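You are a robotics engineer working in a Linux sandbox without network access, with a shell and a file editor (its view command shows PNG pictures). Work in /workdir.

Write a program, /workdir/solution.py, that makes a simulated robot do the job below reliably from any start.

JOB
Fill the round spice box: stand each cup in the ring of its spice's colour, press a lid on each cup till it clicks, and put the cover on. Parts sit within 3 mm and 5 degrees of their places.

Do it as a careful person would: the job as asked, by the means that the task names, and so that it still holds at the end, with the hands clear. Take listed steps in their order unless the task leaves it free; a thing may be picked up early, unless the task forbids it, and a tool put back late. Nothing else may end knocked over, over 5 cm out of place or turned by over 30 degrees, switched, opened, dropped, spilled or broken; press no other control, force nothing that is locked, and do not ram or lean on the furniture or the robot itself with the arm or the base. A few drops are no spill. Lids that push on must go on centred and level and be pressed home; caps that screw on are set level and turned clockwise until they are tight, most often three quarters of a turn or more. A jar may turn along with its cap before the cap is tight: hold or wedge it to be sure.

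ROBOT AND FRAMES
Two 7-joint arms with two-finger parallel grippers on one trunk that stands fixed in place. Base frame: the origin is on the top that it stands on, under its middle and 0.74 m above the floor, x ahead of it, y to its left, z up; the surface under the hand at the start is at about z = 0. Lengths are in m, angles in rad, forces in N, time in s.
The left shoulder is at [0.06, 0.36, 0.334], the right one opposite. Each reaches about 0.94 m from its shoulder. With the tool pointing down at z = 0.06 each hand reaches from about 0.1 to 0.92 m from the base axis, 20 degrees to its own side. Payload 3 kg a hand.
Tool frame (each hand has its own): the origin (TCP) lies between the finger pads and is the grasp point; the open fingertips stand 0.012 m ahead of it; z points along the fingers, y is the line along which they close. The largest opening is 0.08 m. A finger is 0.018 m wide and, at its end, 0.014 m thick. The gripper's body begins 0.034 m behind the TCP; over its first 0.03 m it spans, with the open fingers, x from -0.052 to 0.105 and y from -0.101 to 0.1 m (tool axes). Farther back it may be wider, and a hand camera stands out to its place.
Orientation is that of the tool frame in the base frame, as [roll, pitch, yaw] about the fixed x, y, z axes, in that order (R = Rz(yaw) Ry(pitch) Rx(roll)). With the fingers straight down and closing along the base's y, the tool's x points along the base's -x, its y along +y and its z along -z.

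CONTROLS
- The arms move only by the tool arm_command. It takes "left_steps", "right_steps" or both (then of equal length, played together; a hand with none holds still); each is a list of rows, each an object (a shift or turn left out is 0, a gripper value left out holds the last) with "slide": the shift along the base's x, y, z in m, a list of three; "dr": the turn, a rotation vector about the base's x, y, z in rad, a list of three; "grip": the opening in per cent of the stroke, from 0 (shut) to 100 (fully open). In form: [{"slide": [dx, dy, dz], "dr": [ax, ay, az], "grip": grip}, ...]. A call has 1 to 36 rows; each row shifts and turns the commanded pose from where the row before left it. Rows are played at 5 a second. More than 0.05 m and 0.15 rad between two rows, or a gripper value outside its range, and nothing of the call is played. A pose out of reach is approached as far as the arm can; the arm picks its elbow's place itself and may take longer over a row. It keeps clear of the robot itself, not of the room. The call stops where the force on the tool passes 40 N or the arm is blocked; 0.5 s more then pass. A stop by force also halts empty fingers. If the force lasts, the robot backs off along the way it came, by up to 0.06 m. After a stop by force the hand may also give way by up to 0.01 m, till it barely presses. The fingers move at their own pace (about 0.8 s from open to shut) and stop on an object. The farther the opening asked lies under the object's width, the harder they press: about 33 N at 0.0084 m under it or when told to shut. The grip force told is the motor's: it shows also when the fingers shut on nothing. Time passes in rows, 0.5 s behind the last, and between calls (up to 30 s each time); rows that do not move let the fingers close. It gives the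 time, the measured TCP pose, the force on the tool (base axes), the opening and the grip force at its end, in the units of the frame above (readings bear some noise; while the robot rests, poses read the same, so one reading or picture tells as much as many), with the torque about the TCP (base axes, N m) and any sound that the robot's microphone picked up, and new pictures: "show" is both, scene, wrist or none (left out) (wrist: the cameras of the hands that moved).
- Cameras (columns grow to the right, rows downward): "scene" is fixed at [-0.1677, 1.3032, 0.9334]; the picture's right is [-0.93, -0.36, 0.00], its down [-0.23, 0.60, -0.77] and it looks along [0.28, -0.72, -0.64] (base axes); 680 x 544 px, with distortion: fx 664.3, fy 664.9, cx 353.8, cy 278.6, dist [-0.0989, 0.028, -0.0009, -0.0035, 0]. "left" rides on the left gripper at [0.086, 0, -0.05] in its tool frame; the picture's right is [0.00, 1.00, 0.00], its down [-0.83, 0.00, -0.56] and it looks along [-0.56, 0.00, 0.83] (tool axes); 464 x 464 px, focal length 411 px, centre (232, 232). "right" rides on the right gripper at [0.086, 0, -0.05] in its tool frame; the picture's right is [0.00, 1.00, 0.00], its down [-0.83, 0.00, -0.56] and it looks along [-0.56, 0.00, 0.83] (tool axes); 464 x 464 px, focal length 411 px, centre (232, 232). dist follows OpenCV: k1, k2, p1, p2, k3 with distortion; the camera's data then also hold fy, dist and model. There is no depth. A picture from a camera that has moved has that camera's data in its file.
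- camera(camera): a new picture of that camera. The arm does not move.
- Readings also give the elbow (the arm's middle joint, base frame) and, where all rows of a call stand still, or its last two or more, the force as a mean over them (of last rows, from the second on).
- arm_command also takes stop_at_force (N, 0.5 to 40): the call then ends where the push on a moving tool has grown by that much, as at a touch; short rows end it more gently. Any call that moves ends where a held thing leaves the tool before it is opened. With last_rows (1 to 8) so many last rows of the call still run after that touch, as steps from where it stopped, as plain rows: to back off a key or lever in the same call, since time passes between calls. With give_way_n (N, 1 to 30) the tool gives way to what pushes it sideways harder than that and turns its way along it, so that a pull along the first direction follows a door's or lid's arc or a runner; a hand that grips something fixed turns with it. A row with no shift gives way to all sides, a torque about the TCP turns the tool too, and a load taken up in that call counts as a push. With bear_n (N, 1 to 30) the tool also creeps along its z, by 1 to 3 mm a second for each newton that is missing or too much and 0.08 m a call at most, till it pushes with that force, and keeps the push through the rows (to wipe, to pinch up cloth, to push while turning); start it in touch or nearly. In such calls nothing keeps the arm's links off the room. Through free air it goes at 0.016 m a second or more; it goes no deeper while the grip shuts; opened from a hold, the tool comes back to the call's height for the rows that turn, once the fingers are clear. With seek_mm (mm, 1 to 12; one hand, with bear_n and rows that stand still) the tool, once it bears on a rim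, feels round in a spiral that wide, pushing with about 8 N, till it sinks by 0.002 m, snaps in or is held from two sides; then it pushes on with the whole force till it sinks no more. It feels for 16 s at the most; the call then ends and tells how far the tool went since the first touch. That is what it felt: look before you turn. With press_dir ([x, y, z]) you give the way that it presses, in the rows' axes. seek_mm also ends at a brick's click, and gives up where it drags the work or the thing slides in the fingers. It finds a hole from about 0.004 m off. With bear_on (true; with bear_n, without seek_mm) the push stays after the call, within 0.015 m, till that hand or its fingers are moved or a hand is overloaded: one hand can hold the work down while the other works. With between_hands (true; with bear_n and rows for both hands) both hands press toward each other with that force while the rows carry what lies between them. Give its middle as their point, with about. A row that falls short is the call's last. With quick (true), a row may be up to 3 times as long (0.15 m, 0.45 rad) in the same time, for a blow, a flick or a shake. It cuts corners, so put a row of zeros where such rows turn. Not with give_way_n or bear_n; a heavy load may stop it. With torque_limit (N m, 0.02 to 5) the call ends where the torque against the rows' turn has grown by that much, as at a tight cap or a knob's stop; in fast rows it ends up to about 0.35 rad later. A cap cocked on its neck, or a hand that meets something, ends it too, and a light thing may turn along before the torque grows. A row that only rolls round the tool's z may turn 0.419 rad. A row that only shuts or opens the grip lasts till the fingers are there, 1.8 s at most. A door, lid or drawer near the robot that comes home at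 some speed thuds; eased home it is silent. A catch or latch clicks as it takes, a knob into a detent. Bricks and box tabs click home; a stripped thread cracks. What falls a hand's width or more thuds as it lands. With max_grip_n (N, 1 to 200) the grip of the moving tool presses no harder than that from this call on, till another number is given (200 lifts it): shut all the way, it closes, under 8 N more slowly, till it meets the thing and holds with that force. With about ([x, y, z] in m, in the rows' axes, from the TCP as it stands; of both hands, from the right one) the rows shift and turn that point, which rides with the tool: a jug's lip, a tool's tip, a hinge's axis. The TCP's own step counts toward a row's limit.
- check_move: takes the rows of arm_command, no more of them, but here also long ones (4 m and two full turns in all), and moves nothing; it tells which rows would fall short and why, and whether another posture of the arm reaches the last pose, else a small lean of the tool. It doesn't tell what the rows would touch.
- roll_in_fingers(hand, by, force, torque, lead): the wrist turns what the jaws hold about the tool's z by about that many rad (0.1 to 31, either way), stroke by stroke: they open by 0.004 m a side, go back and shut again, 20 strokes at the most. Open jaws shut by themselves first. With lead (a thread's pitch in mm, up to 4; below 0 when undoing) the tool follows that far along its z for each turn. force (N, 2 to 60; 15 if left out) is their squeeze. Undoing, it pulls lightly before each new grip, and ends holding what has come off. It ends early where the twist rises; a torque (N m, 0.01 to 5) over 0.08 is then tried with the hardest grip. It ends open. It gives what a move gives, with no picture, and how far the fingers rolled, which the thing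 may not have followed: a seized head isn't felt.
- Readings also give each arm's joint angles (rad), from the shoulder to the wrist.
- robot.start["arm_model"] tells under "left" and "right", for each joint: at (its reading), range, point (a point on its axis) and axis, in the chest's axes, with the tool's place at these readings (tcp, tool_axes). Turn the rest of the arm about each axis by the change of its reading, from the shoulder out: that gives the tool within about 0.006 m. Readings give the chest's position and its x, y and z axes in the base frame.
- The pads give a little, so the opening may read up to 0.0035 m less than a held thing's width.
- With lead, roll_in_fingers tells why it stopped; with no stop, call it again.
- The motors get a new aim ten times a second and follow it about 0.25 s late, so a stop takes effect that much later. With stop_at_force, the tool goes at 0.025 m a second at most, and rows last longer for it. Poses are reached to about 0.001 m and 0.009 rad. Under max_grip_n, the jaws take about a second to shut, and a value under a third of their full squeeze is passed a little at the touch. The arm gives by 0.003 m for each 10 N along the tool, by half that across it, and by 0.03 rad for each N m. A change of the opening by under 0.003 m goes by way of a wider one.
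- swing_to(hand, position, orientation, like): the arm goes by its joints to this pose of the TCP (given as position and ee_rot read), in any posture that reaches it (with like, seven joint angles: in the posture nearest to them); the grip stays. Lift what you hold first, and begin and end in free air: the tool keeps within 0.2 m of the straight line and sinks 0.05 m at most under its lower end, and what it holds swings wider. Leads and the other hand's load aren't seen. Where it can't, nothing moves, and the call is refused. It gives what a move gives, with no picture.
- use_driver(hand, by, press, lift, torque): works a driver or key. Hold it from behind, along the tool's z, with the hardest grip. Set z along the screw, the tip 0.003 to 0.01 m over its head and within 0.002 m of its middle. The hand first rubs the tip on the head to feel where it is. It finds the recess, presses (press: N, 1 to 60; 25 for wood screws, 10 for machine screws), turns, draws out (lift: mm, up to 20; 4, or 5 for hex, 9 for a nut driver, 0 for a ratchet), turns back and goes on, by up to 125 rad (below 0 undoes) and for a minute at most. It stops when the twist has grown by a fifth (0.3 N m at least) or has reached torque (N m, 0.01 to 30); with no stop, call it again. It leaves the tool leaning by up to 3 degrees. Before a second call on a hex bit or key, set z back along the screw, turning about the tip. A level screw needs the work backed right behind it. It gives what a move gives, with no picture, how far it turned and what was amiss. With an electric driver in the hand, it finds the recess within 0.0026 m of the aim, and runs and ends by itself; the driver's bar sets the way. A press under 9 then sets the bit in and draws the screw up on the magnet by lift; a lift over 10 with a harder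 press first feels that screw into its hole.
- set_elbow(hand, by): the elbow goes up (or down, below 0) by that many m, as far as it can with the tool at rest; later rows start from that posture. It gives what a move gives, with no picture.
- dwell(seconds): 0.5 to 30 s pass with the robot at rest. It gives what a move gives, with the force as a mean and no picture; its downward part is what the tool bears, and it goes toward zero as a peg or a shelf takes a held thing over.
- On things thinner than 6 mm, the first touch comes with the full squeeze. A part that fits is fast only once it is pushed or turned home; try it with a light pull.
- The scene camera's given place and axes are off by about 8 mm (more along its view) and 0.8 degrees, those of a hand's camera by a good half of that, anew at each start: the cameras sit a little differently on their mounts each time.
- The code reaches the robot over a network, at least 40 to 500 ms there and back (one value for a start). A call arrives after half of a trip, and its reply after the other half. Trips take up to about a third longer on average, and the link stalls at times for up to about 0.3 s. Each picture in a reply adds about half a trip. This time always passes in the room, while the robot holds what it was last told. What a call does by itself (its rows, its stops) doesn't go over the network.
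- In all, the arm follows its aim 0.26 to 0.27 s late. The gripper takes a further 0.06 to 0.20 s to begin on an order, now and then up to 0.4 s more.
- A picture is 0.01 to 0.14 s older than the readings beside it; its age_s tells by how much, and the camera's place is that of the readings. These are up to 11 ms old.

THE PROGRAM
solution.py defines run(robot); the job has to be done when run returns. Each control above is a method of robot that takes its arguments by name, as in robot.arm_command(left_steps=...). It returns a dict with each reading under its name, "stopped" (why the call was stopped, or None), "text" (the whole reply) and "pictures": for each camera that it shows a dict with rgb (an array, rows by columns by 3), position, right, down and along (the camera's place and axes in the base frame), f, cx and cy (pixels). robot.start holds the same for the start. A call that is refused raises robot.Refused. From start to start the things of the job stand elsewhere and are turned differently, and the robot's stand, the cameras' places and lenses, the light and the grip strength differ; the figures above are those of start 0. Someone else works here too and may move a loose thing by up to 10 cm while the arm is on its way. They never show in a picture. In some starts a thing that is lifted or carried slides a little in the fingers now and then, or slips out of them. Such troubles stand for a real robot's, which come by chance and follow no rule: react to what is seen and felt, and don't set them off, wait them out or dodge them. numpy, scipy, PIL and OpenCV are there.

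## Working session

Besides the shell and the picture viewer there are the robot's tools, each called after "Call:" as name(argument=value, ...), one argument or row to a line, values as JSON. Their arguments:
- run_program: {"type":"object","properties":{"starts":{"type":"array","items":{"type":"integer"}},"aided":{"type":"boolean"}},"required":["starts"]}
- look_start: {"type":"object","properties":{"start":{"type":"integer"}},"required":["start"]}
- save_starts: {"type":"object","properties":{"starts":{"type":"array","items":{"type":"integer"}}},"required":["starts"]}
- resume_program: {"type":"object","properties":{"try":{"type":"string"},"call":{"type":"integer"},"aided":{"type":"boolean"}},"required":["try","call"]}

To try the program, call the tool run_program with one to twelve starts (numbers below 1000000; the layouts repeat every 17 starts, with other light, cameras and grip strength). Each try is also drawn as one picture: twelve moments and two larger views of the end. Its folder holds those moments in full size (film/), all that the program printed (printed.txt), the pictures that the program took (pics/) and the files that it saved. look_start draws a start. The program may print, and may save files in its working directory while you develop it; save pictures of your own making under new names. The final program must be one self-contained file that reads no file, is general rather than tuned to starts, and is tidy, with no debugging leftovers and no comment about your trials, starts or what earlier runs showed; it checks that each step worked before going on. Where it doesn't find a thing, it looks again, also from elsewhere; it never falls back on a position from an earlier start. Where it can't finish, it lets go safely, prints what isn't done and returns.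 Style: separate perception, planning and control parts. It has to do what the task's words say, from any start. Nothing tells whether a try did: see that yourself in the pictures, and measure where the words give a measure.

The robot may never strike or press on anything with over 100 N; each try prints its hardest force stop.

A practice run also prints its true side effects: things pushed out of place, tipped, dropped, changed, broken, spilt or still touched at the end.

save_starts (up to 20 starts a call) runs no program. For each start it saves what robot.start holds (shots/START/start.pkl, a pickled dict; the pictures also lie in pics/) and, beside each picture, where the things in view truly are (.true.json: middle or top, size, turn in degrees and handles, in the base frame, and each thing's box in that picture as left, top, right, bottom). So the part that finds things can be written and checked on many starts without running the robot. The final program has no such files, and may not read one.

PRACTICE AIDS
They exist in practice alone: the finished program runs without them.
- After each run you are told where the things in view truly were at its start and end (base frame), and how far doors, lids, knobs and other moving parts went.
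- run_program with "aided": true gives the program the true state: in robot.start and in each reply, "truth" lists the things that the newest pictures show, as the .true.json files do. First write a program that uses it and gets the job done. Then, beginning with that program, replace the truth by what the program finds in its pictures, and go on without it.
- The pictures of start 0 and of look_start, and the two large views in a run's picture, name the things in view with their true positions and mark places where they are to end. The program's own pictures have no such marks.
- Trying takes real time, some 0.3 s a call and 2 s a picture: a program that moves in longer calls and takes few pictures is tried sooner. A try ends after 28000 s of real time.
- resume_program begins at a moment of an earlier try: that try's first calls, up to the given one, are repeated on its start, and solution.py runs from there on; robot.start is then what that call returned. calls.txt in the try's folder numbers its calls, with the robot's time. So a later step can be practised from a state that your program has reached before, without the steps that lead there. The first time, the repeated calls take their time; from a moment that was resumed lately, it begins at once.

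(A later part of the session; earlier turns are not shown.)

View /workdir/dev/a.png

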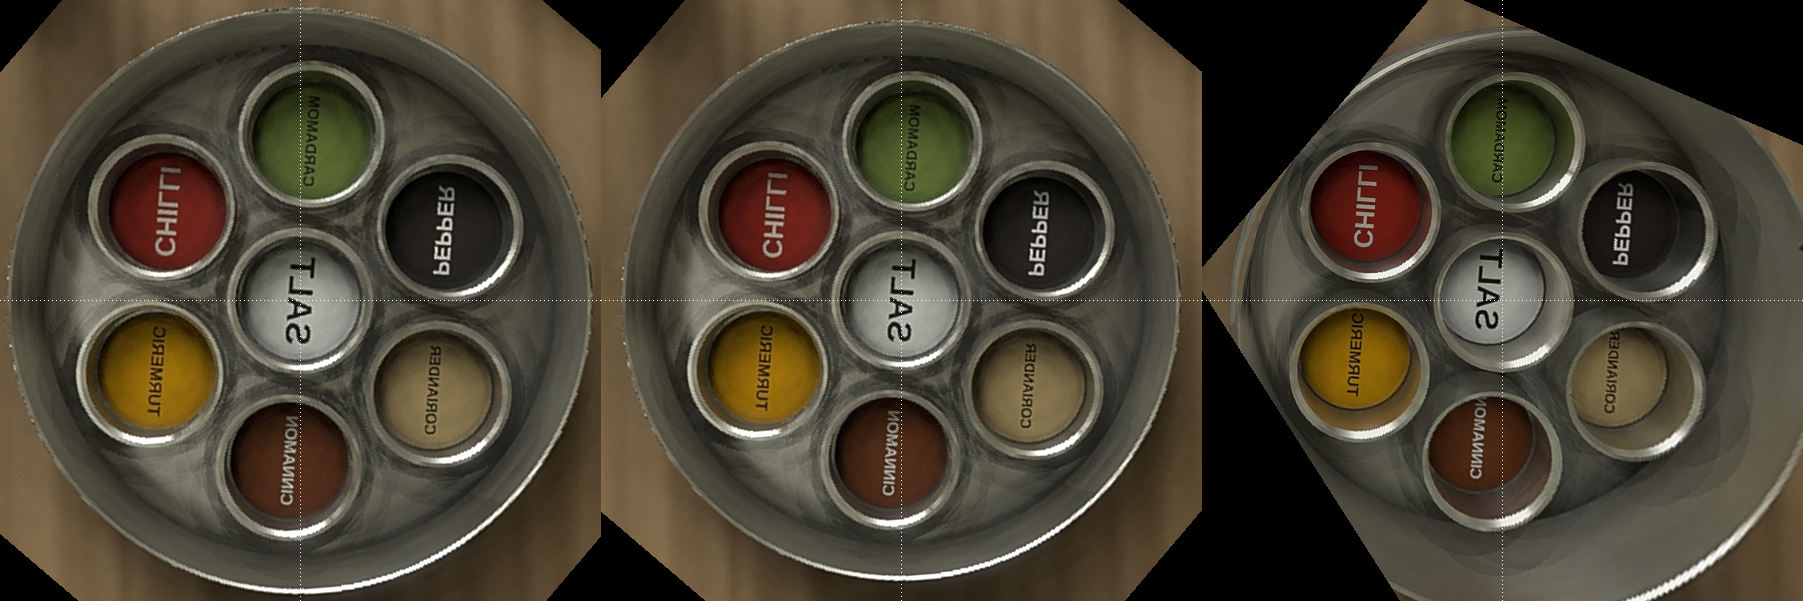

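```bash
cd /workdir; ls; ls dev runs; cat dev/base.py; cat dev/kin.py
```

```text
dev
pics
runs
shots
solution.py
start0
dev:
a.png
b.png
base.py
cal012.npy
kin.py
lay.py
layouts.pkl
m0.png
m12.png
m16.png
m4.png
m8.png
mont.py
o0.png
o1.png
o13.png
o2.png
o3.png
o4.png
o5.png
o6.png
o7.png
t1.py
t2.py
t3.py
tile.py
x.py

runs:
002_start2
003_start2
004_start0
005_start1
005_start2
005_start3
005_start4
005_start5
005_start6
005_start7
005_start8
006_start10
006_start11
006_start12
006_start13
006_start14
006_start15
006_start16
006_start9
007_start3
008_start3
009_start3
010_start13
011_start10
012_start2
import numpy as np, pickle, time, os
from scipy.spatial.transform import Rotation as Rot
def R_of(rpy): return Rot.from_euler('xyz', rpy).as_matrix()
def down(yaw, pitch=0.0):
    # yaw 0: tool x along -X ; pitch>0 swings camera axis toward vertical
    R0=np.diag([-1.,1,-1])
    return Rot.from_euler('z',yaw).as_matrix()@R0@Rot.from_euler('y',pitch).as_matrix()
class B:
    def __init__(s,robot):
        s.r=robot; s.last=robot.start; s.n=0
    def pose(s,h): return np.array(s.last[h+'_position']), R_of(s.last[h+'_ee_rot'])
    def rows(s,h,p,R,step=0.045,rs=0.14,grip=None):
        p0,R0=s.pose(h)
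        d=np.array(p)-p0; w=Rot.from_matrix(R@R0.T).as_rotvec()
        n=max(1,int(np.ceil(max(np.linalg.norm(d)/step,np.linalg.norm(w)/rs))))
        row={'slide':(d/n).tolist(),'dr':(w/n).tolist()}
        if grip is not None: row['grip']=grip
        return [row]*n
    def go(s,h,p,R=None,step=0.045,grip=None,**k):
        if R is None: R=s.pose(h)[1]
        rows=s.rows(h,p,R,step,grip=grip)
        while rows:
            s.last=s.r.arm_command(**{h+'_steps':rows[:36]},**k); rows=rows[36:]
            if s.last['stopped']: print('STOP',s.last['stopped']); break
        return s.last
    def cmd(s,h,rows,**k):
        s.last=s.r.arm_command(**{h+'_steps':rows},**k); return s.last
    def snap(s,h,name):
        r=s.r.camera(camera=h); 
        pickle.dump(r,open(name+'.pkl','wb')); return r
    def look(s,h,target,dist,yaw,pitch,name):
        R=down(yaw,pitch)
        cam=np.array(target)-dist*(R@np.array([-0.5614,0,0.8275]))
        p=cam-R@np.array([0.086,0,-0.05])
        s.go(h,p,R); print(name,p,s.last[h+'_position'],s.last[h+'_joint angles'])
        return s.snap(h,name)
import numpy as np
from scipy.spatial.transform import Rotation as Rot
DH=[(0,0.334,0),(0,0,-np.pi/2),(0,0.316,np.pi/2),(0.0825,0,np.pi/2),(-0.0825,0.384,-np.pi/2),(0,0,np.pi/2),(0.088,0,np.pi/2)]
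BASE={'left':np.array([0.06,0.36,0]),'right':np.array([0.06,-0.36,0])}
SG={'right':np.array([1,1,1,-1,1,-1,1.]),'left':np.array([-1,1,-1,-1,-1,-1,-1.])}
OFF=np.array([0,0,0,0,0,np.pi,np.pi])
LIM=np.array([[-2.86234, 2.86234], [-1.72788, 1.72788], [-2.86234, 2.86234], [0.10472, 3.03687], [-2.86234, 2.86234], [-0.57596, 3.12414], [-3.64774, 2.07694]])
def frames(h,q):
    q=np.atleast_2d(q)*SG[h]+OFF; n=len(q)
    T=np.tile(np.eye(4),(n,1,1)); T[:,:3,3]=BASE[h]; out=[T]
    for i,(a,d,al) in enumerate(DH):
        c,s=np.cos(q[:,i]),np.sin(q[:,i]); ca,sa=round(np.cos(al)),round(np.sin(al))
        A=np.zeros((n,4,4))
        A[:,0,0]=c;A[:,0,1]=-s;A[:,0,3]=a
        A[:,1,0]=s*ca;A[:,1,1]=c*ca;A[:,1,2]=-sa;A[:,1,3]=-d*sa
        A[:,2,0]=s*sa;A[:,2,1]=c*sa;A[:,2,2]=ca;A[:,2,3]=d*ca;A[:,3,3]=1
        T=T@A; out.append(T)
    T=T.copy(); T[:,:3,3]+=0.207*T[:,:3,2]; out.append(T)
    return np.stack(out,1)
def proj(p,X):
    X=np.atleast_2d(X)-p['position']
    x=X@p['right'];y=X@p['down'];z=X@p['along']; x=x/z;y=y/z
    if 'dist' in p:
        k1,k2,p1,p2,k3=p['dist']; r=x*x+y*y; f=1+k1*r+k2*r*r+k3*r**3
        x,y=x*f+2*p1*x*y+p2*(r+2*x*x),y*f+p1*(r+2*y*y)+2*p2*x*y
    return np.c_[p['f']*x+p['cx'],p.get('fy',p['f'])*y+p['cy']],z
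def ray(p,uv):
    import cv2
    K=np.array([[p['f'],0,p['cx']],[0,p.get('fy',p['f']),p['cy']],[0,0,1]])
    n=cv2.undistortPoints(np.array([[uv]],float),K,np.array(p.get('dist',np.zeros(5))))[0,0]
    d=n[0]*p['right']+n[1]*p['down']+p['along']; return d/np.linalg.norm(d)
def ik(h,p,R,q,it=60):
    q=np.array(np.atleast_2d(q),float)
    for _ in range(it):
        F=frames(h,q); T=F[:,-1]
        e=np.c_[p-T[:,:3,3],0.25*Rot.from_matrix(R@T[:,:3,:3].transpose(0,2,1)).as_rotvec()]
        ax=F[:,1:8,:3,2]*SG[h][:,None]
        J=np.concatenate([np.cross(ax,T[:,None,:3,3]-F[:,1:8,:3,3]),0.25*ax],2).transpose(0,2,1)
        d=(J.transpose(0,2,1)@np.linalg.solve(J@J.transpose(0,2,1)+1e-4*np.eye(6),e[...,None]))[...,0]
        d*=np.minimum(1,0.4/(np.abs(d).max(1,keepdims=True)+1e-9))
        q=np.clip(q+d,LIM[:,0]+0.02,LIM[:,1]-0.02)
    return q,np.linalg.norm(e,axis=1)
```

```bash
cd /workdir; cat dev/t1.py; cat dev/t3.py; cat dev/x.py; cat dev/tile.py
```

```text
import sys; sys.path.insert(0,'dev')
from kin import *
import pickle,cv2
for i in range(0,17,2):
    s=pickle.load(open(f'shots/{i}/start.pkl','rb'))
    for h in ('left','right'):
        F=frames(h,s['arm_model'][h]['at'])[0]
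        R=Rot.from_euler('xyz',s[h+'_ee_rot']).as_matrix()
        print(i,h,np.round((F[-1,:3,3]-s[h+'_position'])*1e3,1),np.round(Rot.from_matrix(F[-1,:3,:3]@R.T).as_rotvec(),4))
S={0:[(0,0,.05,.08),(-.06,0,.05,.08)],1:[(0,-.08,0,.06),(0,-.03,0,.06),(0,0,-.12,.06),(0,0,-.17,.06)],
2:[(0,0,.03,.06),(0,0,.08,.06),(0,-.12,0,.06),(0,-.17,0,.06)],3:[(0,0,-.1,.06),(0,0,-.06,.05),(.08,.06,0,.055),(.08,.02,0,.055)],
4:[(-.08,.095,0,.06),(0,0,.02,.055),(0,0,.06,.055),(-.08,.06,0,.055)],5:[(0,.055,0,.05),(0,.08,0,.05),(0,0,-.22,.06),(0,.05,-.18,.05),(0,.08,-.14,.035),(0,.085,-.1,.035),(0,.09,-.05,.035)],
6:[(0,0,0,.05),(.085,-.01,0,.048),(.085,.035,0,.048)],7:[(0,0,.07,.048)],8:[(0,y,z,.027) for y in(-.075,-.025,.025,.075) for z in(-.06,-.09)]+[(.093,0,-.055,.02)]}
for i in (0,1,7,13):
    s=pickle.load(open(f'shots/{i}/start.pkl','rb')); p=s['pictures']['scene']; im=cv2.resize(p['rgb'][:,:,::-1],None,fx=1.5,fy=1.5)
    for h in ('left','right'):
        F=frames(h,s['arm_model'][h]['at'])[0]
        for k,L in S.items():
            for c in L:
                uv,z=proj(p,(F[k]@np.r_[c[:3],1])[:3]); cv2.circle(im,tuple((uv[0]*1.5).astype(int)),int(1.5*c[3]*p['f']/z[0]),(0,0,255) if k%2 else (255,128,0),1)
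    for z in np.arange(0,1.0,.1):
        uv,_=proj(p,[0,0,z]); cv2.circle(im,tuple((uv[0]*1.5).astype(int)),2,(0,255,0),-1)
    cv2.imwrite(f'dev/o{i}.png',im)
import sys; sys.path.insert(0,'dev')
from kin import *
import pickle,cv2
from scipy.optimize import least_squares
S=pickle.load(open('runs/012_start2/shots.pkl','rb'))
print([s['tag'] for s in S])
def cam(s,c):
    p=dict(s['pic']); C=np.c_[p['right'],p['down'],p['along']]
    C2=C@Rot.from_rotvec(c[3:6]).as_matrix(); p['position']=p['position']+C@c[:3]; p['right'],p['down'],p['along']=C2.T; return p
def samp(p,X):
    uv,_=proj(p,X.reshape(-1,3)); im=p['rgb'].astype(np.float32)
    o=cv2.remap(im,uv.reshape(*X.shape[:2],2).astype(np.float32)-0.5,None,cv2.INTER_CUBIC,borderValue=(np.nan,)*3)
    return o,uv.reshape(*X.shape[:2],2)
# SIFT-free: match label patches between views on the plane z=0.004
def ortho(p,c,z,half,res):
    g=np.arange(-half,half+1e-9,res); X,Y=np.meshgrid(g,g); return samp(p,np.dstack([c[0]+X,c[1]+Y,0*X+z]))
B=[s for s in S if s['tag']=='box']
x=np.zeros(6); zl=0.004
ctr=np.array([0.367,-0.062]); pts=np.array([ctr]+[ctr+0.065*np.array([np.cos(a),np.sin(a)]) for a in np.radians(-86+60*np.arange(6))])
for it in range(4):
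    obs=[]
    for k in range(7):
        t=ortho(cam(B[0],x),pts[k],zl,0.013,0.00025)[0].mean(2)
        obs.append((0,k,proj(cam(B[0],x),np.r_[pts[k],zl])[0][0]))
        for j in range(1,len(B)):
            w=0.010 if it==0 else 0.003
            o=ortho(cam(B[j],x),pts[k],zl,0.013+w,0.00025)[0].mean(2)
            if np.isnan(o).any(): continue
            r=cv2.matchTemplate(o,t,cv2.TM_CCOEFF_NORMED); _,m,_,(u,v)=cv2.minMaxLoc(r)
            if m<0.7 or not(0<u<len(r)-1 and 0<v<len(r)-1): continue
            du=.5*(r[v,u-1]-r[v,u+1])/(r[v,u-1]-2*r[v,u]+r[v,u+1]); dv=.5*(r[v-1,u]-r[v+1,u])/(r[v-1,u]-2*r[v,u]+r[v+1,u])
            obs.append((j,k,proj(cam(B[j],x),np.r_[pts[k]+np.array([u+du,v+dv])*0.00025-w,zl])[0][0]))
    def res(v): 
        cs=[cam(b,v) for b in B]
        return np.concatenate([proj(cs[j],np.r_[v[7+2*k:9+2*k],v[6]])[0][0]-uv for j,k,uv in obs])
    r=least_squares(res,np.r_[x,zl,pts.ravel()],loss='soft_l1',f_scale=0.3,x_scale=1e-3); x=r.x[:6]; zl=r.x[6]
    print(len(obs),np.round(x*1e3,2),round(zl,4),np.sqrt(np.mean(r.fun**2)),np.median(abs(r.fun)))
np.save('dev/cal012.npy',x)
ims=[]
for j,z in ((0,0.004),(0,0.016),(6,0.016)):
    o=np.nan_to_num(ortho(cam(B[j],x),ctr,z,0.12,0.0004)[0]).clip(0,255).astype(np.uint8)[:,:,::-1].copy(); o[300,::4]=255;o[::4,300]=255; ims.append(o)
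cv2.imwrite('dev/a.png',np.hstack(ims))
def run(robot):
    b=B(robot); shots=[]; h='right'
    def rep(tag):
        r=b.last; print(tag,r[h+'_position'],r[h+'_wrist_force'],r[h+'_opening'],r[h+'_finger_force'],r['stopped'],{k:v for k,v in r.items() if 'sound' in k or 'heard' in k})
    def snap(tag):
        r=robot.camera(camera=h); shots.append(dict(tag=tag,pic=r['pictures'][h],pose=b.pose(h),truth=r['truth']))
    def fine(p,R=None):
        b.go(h,p,R); b.go(h,p,R)
    def look(target,dist,yaw,pitch,tag):
        R=down(yaw,pitch); cam=np.array(target)-dist*(R@np.array([-0.5614,0,0.8275]))
        b.go(h,cam-R@np.array([0.086,0,-0.05]),R); snap(tag)
    b.go('left',[0.45,0.04,0.36]); b.go('left',[0.45,0.45,0.36])
    box=[0.367,-0.062,0.0]
    for yaw,pitch,d in ((0.7,0.59,0.27),(0.7,0.59,0.42),(0.7,0.3,0.22),(2.2,0.3,0.25),(3.5,0.2,0.25),(2.2,0.3,0.35),(0.7,0,0.2),(-0.8,0.3,0.25)):
        look(box,d,yaw,pitch,'box')
    b.go(h,[0.377,-0.319,0.10],down(0.2,0.0)); snap('precup')
    fine([0.377,-0.319,0.036]); rep('at cup')
    b.cmd(h,[{'grip':0}]); rep('grip'); snap('cup held')
    b.go(h,[0.377,-0.319,0.11]); rep('lift'); snap('cup lifted')
    fine([0.367,-0.062,0.075],down(0.07)); snap('preplace')
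    b.go(h,[0.367,-0.062,0.03],step=0.004,stop_at_force=6); rep('down'); print(b.last['text'][:300])
    b.go(h,b.pose(h)[0]-[0,0,0.006],step=0.001,stop_at_force=15); rep('push')
    b.cmd(h,[{'grip':68}]); rep('open')
    b.go(h,[0.367,-0.062,0.11]); snap('placed'); print([t for t in shots[-1]['truth'] if 'salt' in t['name']])
    b.go(h,[0.355,-0.229,0.075],down(0.3),grip=100); snap('prelid')
    fine([0.355,-0.229,0.0135]); rep('at lid')
    b.cmd(h,[{'grip':0}]); rep('grip')
    b.go(h,[0.355,-0.229,0.09]); snap('lid lifted')
    fine([0.367,-0.062,0.07],down(0.07)); snap('prelidplace')
    b.go(h,[0.367,-0.062,0.056],step=0.004,stop_at_force=3); rep('down')
    for i in range(16):
        b.cmd(h,[{'slide':[0,0,-0.001]}]); rep('press')
        if 'click' in b.last['text'] or b.last['right_wrist_force'][2]>34: print(b.last['text'][:200], b.last.keys()); break
    b.cmd(h,[{'slide':[0,0,0.003]}]); rep('ease'); snap('pressed')
    b.cmd(h,[{'grip':70}]); b.go(h,[0.367,-0.062,0.11]); snap('lidded'); print([t for t in shots[-1]['truth'] if abs(t['centre'][1]+.062)<.01])
    b.go(h,[0.41,0.195,0.13],down(1.0),grip=70); snap('precover')
    look([0.41,0.195,0.03],0.2,1.0,-0.3,'coverside'); b.go(h,[0.41,0.195,0.13],down(1.0))
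    fine([0.41,0.195,0.049]); b.cmd(h,[{'grip':0}]); rep('grip')
    b.go(h,[0.41,0.195,0.12]); rep('lift'); snap('cover lifted')
    fine([0.367,-0.062,0.105]); snap('precoverplace')
    b.go(h,[0.367,-0.062,0.05],step=0.004,stop_at_force=5); rep('down')
    for i in range(8):
        b.cmd(h,[{'slide':[0,0,-0.001]}]); rep('press')
        if 'click' in b.last['text'] or b.last['right_wrist_force'][2]>25: print(b.last['text'][:200]); break
    b.cmd(h,[{'grip':70}]); b.go(h,[0.367,-0.062,0.15]); look(box,0.27,0.7,0.59,'done'); look(box,0.25,0.7,-0.2,'done'); print([t for t in shots[-1]['truth'] if abs(t['centre'][1]+.062)<.01])
    pickle.dump(shots,open('shots.pkl','wb'))
import sys,cv2,numpy as np
out=sys.argv[1]; cols=int(sys.argv[2]); sc=float(sys.argv[3]); fs=sys.argv[4:]
ims=[]
for f in fs:
    im=cv2.imread(f); im=cv2.resize(im,None,fx=sc,fy=sc,interpolation=cv2.INTER_CUBIC if sc>1 else cv2.INTER_AREA)
    cv2.putText(im,f.split('/')[-1][:-4],(4,14),0,0.45,(0,255,255),1); ims.append(im)
H=max(i.shape[0] for i in ims); W=max(i.shape[1] for i in ims)
rows=(len(ims)+cols-1)//cols
m=np.zeros((rows*H,cols*W,3),np.uint8)
for k,i in enumerate(ims): m[k//cols*H:k//cols*H+i.shape[0],k%cols*W:k%cols*W+i.shape[1]]=i
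cv2.imwrite(out,m)
```

```bash
cd /workdir; python3 -c "
import pickle
L=pickle.load(open('dev/layouts.pkl','rb'))
for t in L[2]: print(t)
S=pickle.load(open('runs/012_start2/shots.pkl','rb'))
print(S[0]['pic'].keys())
s=pickle.load(open('shots/2/start.pkl','rb')); print(s.keys()); print({k:v for k,v in s['pictures']['scene'].items() if k!='rgb'})
"; ls runs/012_start2 runs/012_start2/pics; python3 dev/tile.py dev/a.png 4 0.8 $(ls runs/012_start2/pics/*right.png | head -12)
```

```text
{'name': 'round spice box', 'centre': [0.367, -0.062, 0.018], 'size': [0.215, 0.215, 0.035], 'yaw': -86.0, 'tilt': 0, 'foot_top_z': [0.0, 0.035]}
{'name': 'salt cup', 'centre': [0.377, -0.319, 0.02], 'size': [0.048, 0.048, 0.04], 'yaw': 112.0, 'tilt': 0, 'foot_top_z': [0.0, 0.04], 'box': [230, 0, 303, 27]}
{'name': 'turmeric cup', 'centre': [0.304, -0.473, 0.02], 'size': [0.048, 0.048, 0.04], 'yaw': -118.0, 'tilt': 0, 'foot_top_z': [0.0, 0.04]}
{'name': 'chilli cup', 'centre': [0.253, -0.227, 0.02], 'size': [0.048, 0.048, 0.04], 'yaw': -108.0, 'tilt': 0, 'foot_top_z': [0.0, 0.04]}
{'name': 'cardamom cup', 'centre': [0.46, -0.224, 0.02], 'size': [0.048, 0.048, 0.04], 'yaw': 55.0, 'tilt': 0, 'foot_top_z': [0.0, 0.04], 'box': [351, 73, 432, 152]}
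{'name': 'pepper cup', 'centre': [0.163, -0.163, 0.02], 'size': [0.048, 0.048, 0.04], 'yaw': 45.0, 'tilt': 0, 'foot_top_z': [0.0, 0.04]}
{'name': 'coriander cup', 'centre': [0.281, -0.343, 0.02], 'size': [0.048, 0.048, 0.04], 'yaw': 4.0, 'tilt': 0, 'foot_top_z': [0.0, 0.04]}
{'name': 'cinnamon cup', 'centre': [0.474, -0.432, 0.02], 'size': [0.048, 0.048, 0.04], 'yaw': 141.0, 'tilt': 0, 'foot_top_z': [0.0, 0.04], 'box': [71, 93, 146, 170]}
{'name': 'box cover', 'centre': [0.41, 0.195, 0.028], 'size': [0.217, 0.217, 0.055], 'yaw': 84.0, 'tilt': 0, 'foot_top_z': [0.0, 0.055]}
{'name': 'cup lid', 'centre': [0.355, -0.229, 0.006], 'size': [0.05, 0.05, 0.012], 'yaw': 24.0, 'tilt': 0, 'foot_top_z': [0.0, 0.012]}
{'name': 'cup lid', 'centre': [0.074, -0.224, 0.006], 'size': [0.05, 0.05, 0.012], 'yaw': 38.0, 'tilt': 0, 'foot_top_z': [0.0, 0.012]}
{'name': 'cup lid', 'centre': [0.202, 0.061, 0.006], 'size': [0.05, 0.05, 0.012], 'yaw': 115.0, 'tilt': 0, 'foot_top_z': [0.0, 0.012]}
{'name': 'cup lid', 'centre': [0.198, -0.022, 0.006], 'size': [0.05, 0.05, 0.012], 'yaw': -145.0, 'tilt': 0, 'foot_top_z': [0.0, 0.012]}
{'name': 'cup lid', 'centre': [0.47, 0.355, 0.006], 'size': [0.05, 0.05, 0.012], 'yaw': 178.0, 'tilt': 0, 'foot_top_z': [0.0, 0.012]}
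{'name': 'cup lid', 'centre': [0.051, 0.148, 0.006], 'size': [0.05, 0.05, 0.012], 'yaw': 49.0, 'tilt': 0, 'foot_top_z': [0.0, 0.012]}
{'name': 'cup lid', 'centre': [0.148, 0.264, 0.006], 'size': [0.05, 0.05, 0.012], 'yaw': 161.0, 'tilt': 0, 'foot_top_z': [0.0, 0.012]}
dict_keys(['position', 'right', 'down', 'along', 'f', 'cx', 'cy', 'age_s', 'rgb'])
dict_keys(['stopped', 'text', 'time_s', 'left_position', 'left_ee_rot', 'left_wrist_force', 'left_wrist_torque', 'left_opening', 'left_finger_force', 'left_joint angles', 'left_elbow', 'right_position', 'right_ee_rot', 'right_wrist_force', 'right_wrist_torque', 'right_opening', 'right_finger_force', 'right_joint angles', 'right_elbow', 'chest position', 'chest axes', 'pictures', 'arm_model'])
{'position': array([ 0.0372, -0.1194,  1.1023]), 'right': array([ 0.1521, -0.9884,  0.    ]), 'down': array([-0.9656, -0.1486, -0.2133]), 'along': array([ 0.2108,  0.0324, -0.977 ]), 'f': 643.6, 'cx': 353.8, 'cy': 278.6, 'fy': 644.2, 'dist': array([-0.0989,  0.028 , -0.0009, -0.0035,  0.    ]), 'model': 'radial', 'age_s': 0.133}
runs/012_start2:
calls.txt
film
film.png
pics
printed.txt
shots.pkl
solution.py

runs/012_start2/pics:
000_left.json
000_left.png
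000_right.json
000_right.png
000_scene.json
000_scene.png
005_right.json
005_right.png
007_right.json
007_right.png
009_right.json
009_right.png
012_right.json
012_right.png
014_right.json
014_right.png
017_right.json
017_right.png
019_right.json
019_right.png
022_right.json
022_right.png
024_right.json
024_right.png
029_right.json
029_right.png
031_right.json
031_right.png
034_right.json
034_right.png
040_right.json
040_right.png
043_right.json
043_right.png
048_right.json
048_right.png
052_right.json
052_right.png
074_right.json
074_right.png
077_right.json
077_right.png
080_right.json
080_right.png
082_right.json
082_right.png
089_right.json
089_right.png
093_right.json
093_right.png
109_right.json
109_right.png
111_right.json
111_right.png
```

View /workdir/dev/a.png

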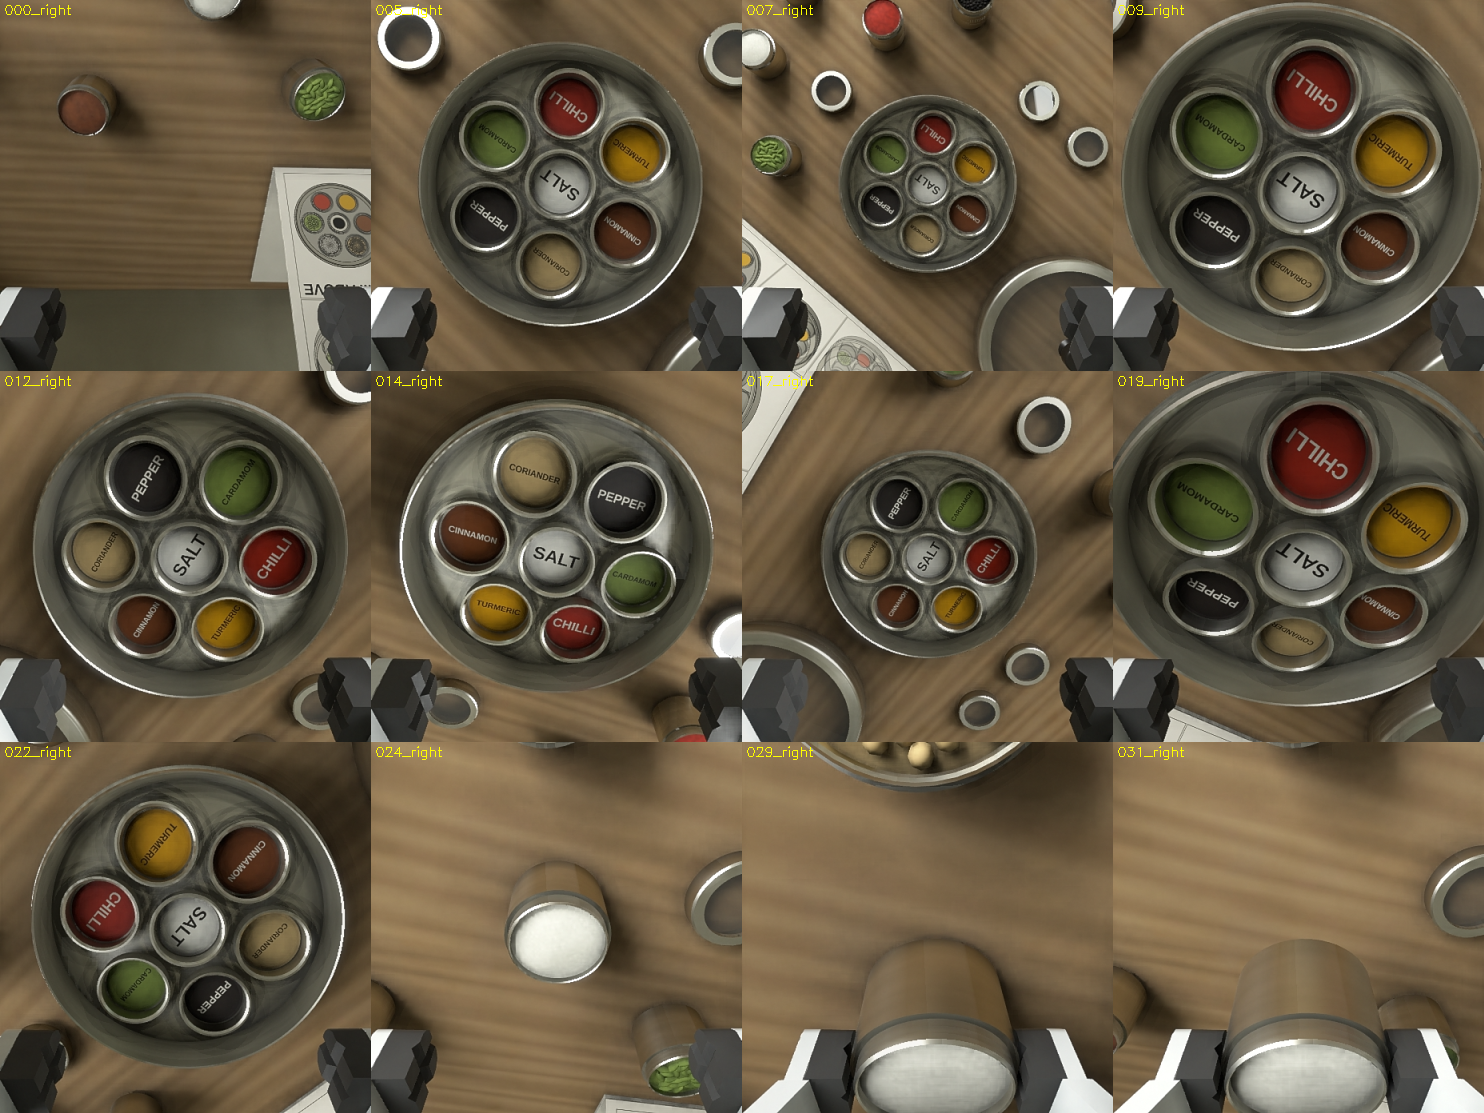

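```bash
cd /workdir; python3 dev/tile.py dev/a.png 4 0.8 $(ls runs/012_start2/pics/*right.png | tail -12); ls runs/005_start1/pics; python3 dev/tile.py dev/b.png 4 0.8 $(ls runs/005_start1/pics/*.png | grep -v scene)
```

```text
000_left.json
000_left.png
000_right.json
000_right.png
000_scene.json
000_scene.png
005_right.json
005_right.png
007_left.json
007_left.png
010_left.json
010_left.png
012_left.json
012_left.png
014_left.json
014_left.png
017_left.json
017_left.png
019_right.json
019_right.png
021_right.json
021_right.png
024_right.json
024_right.png
```

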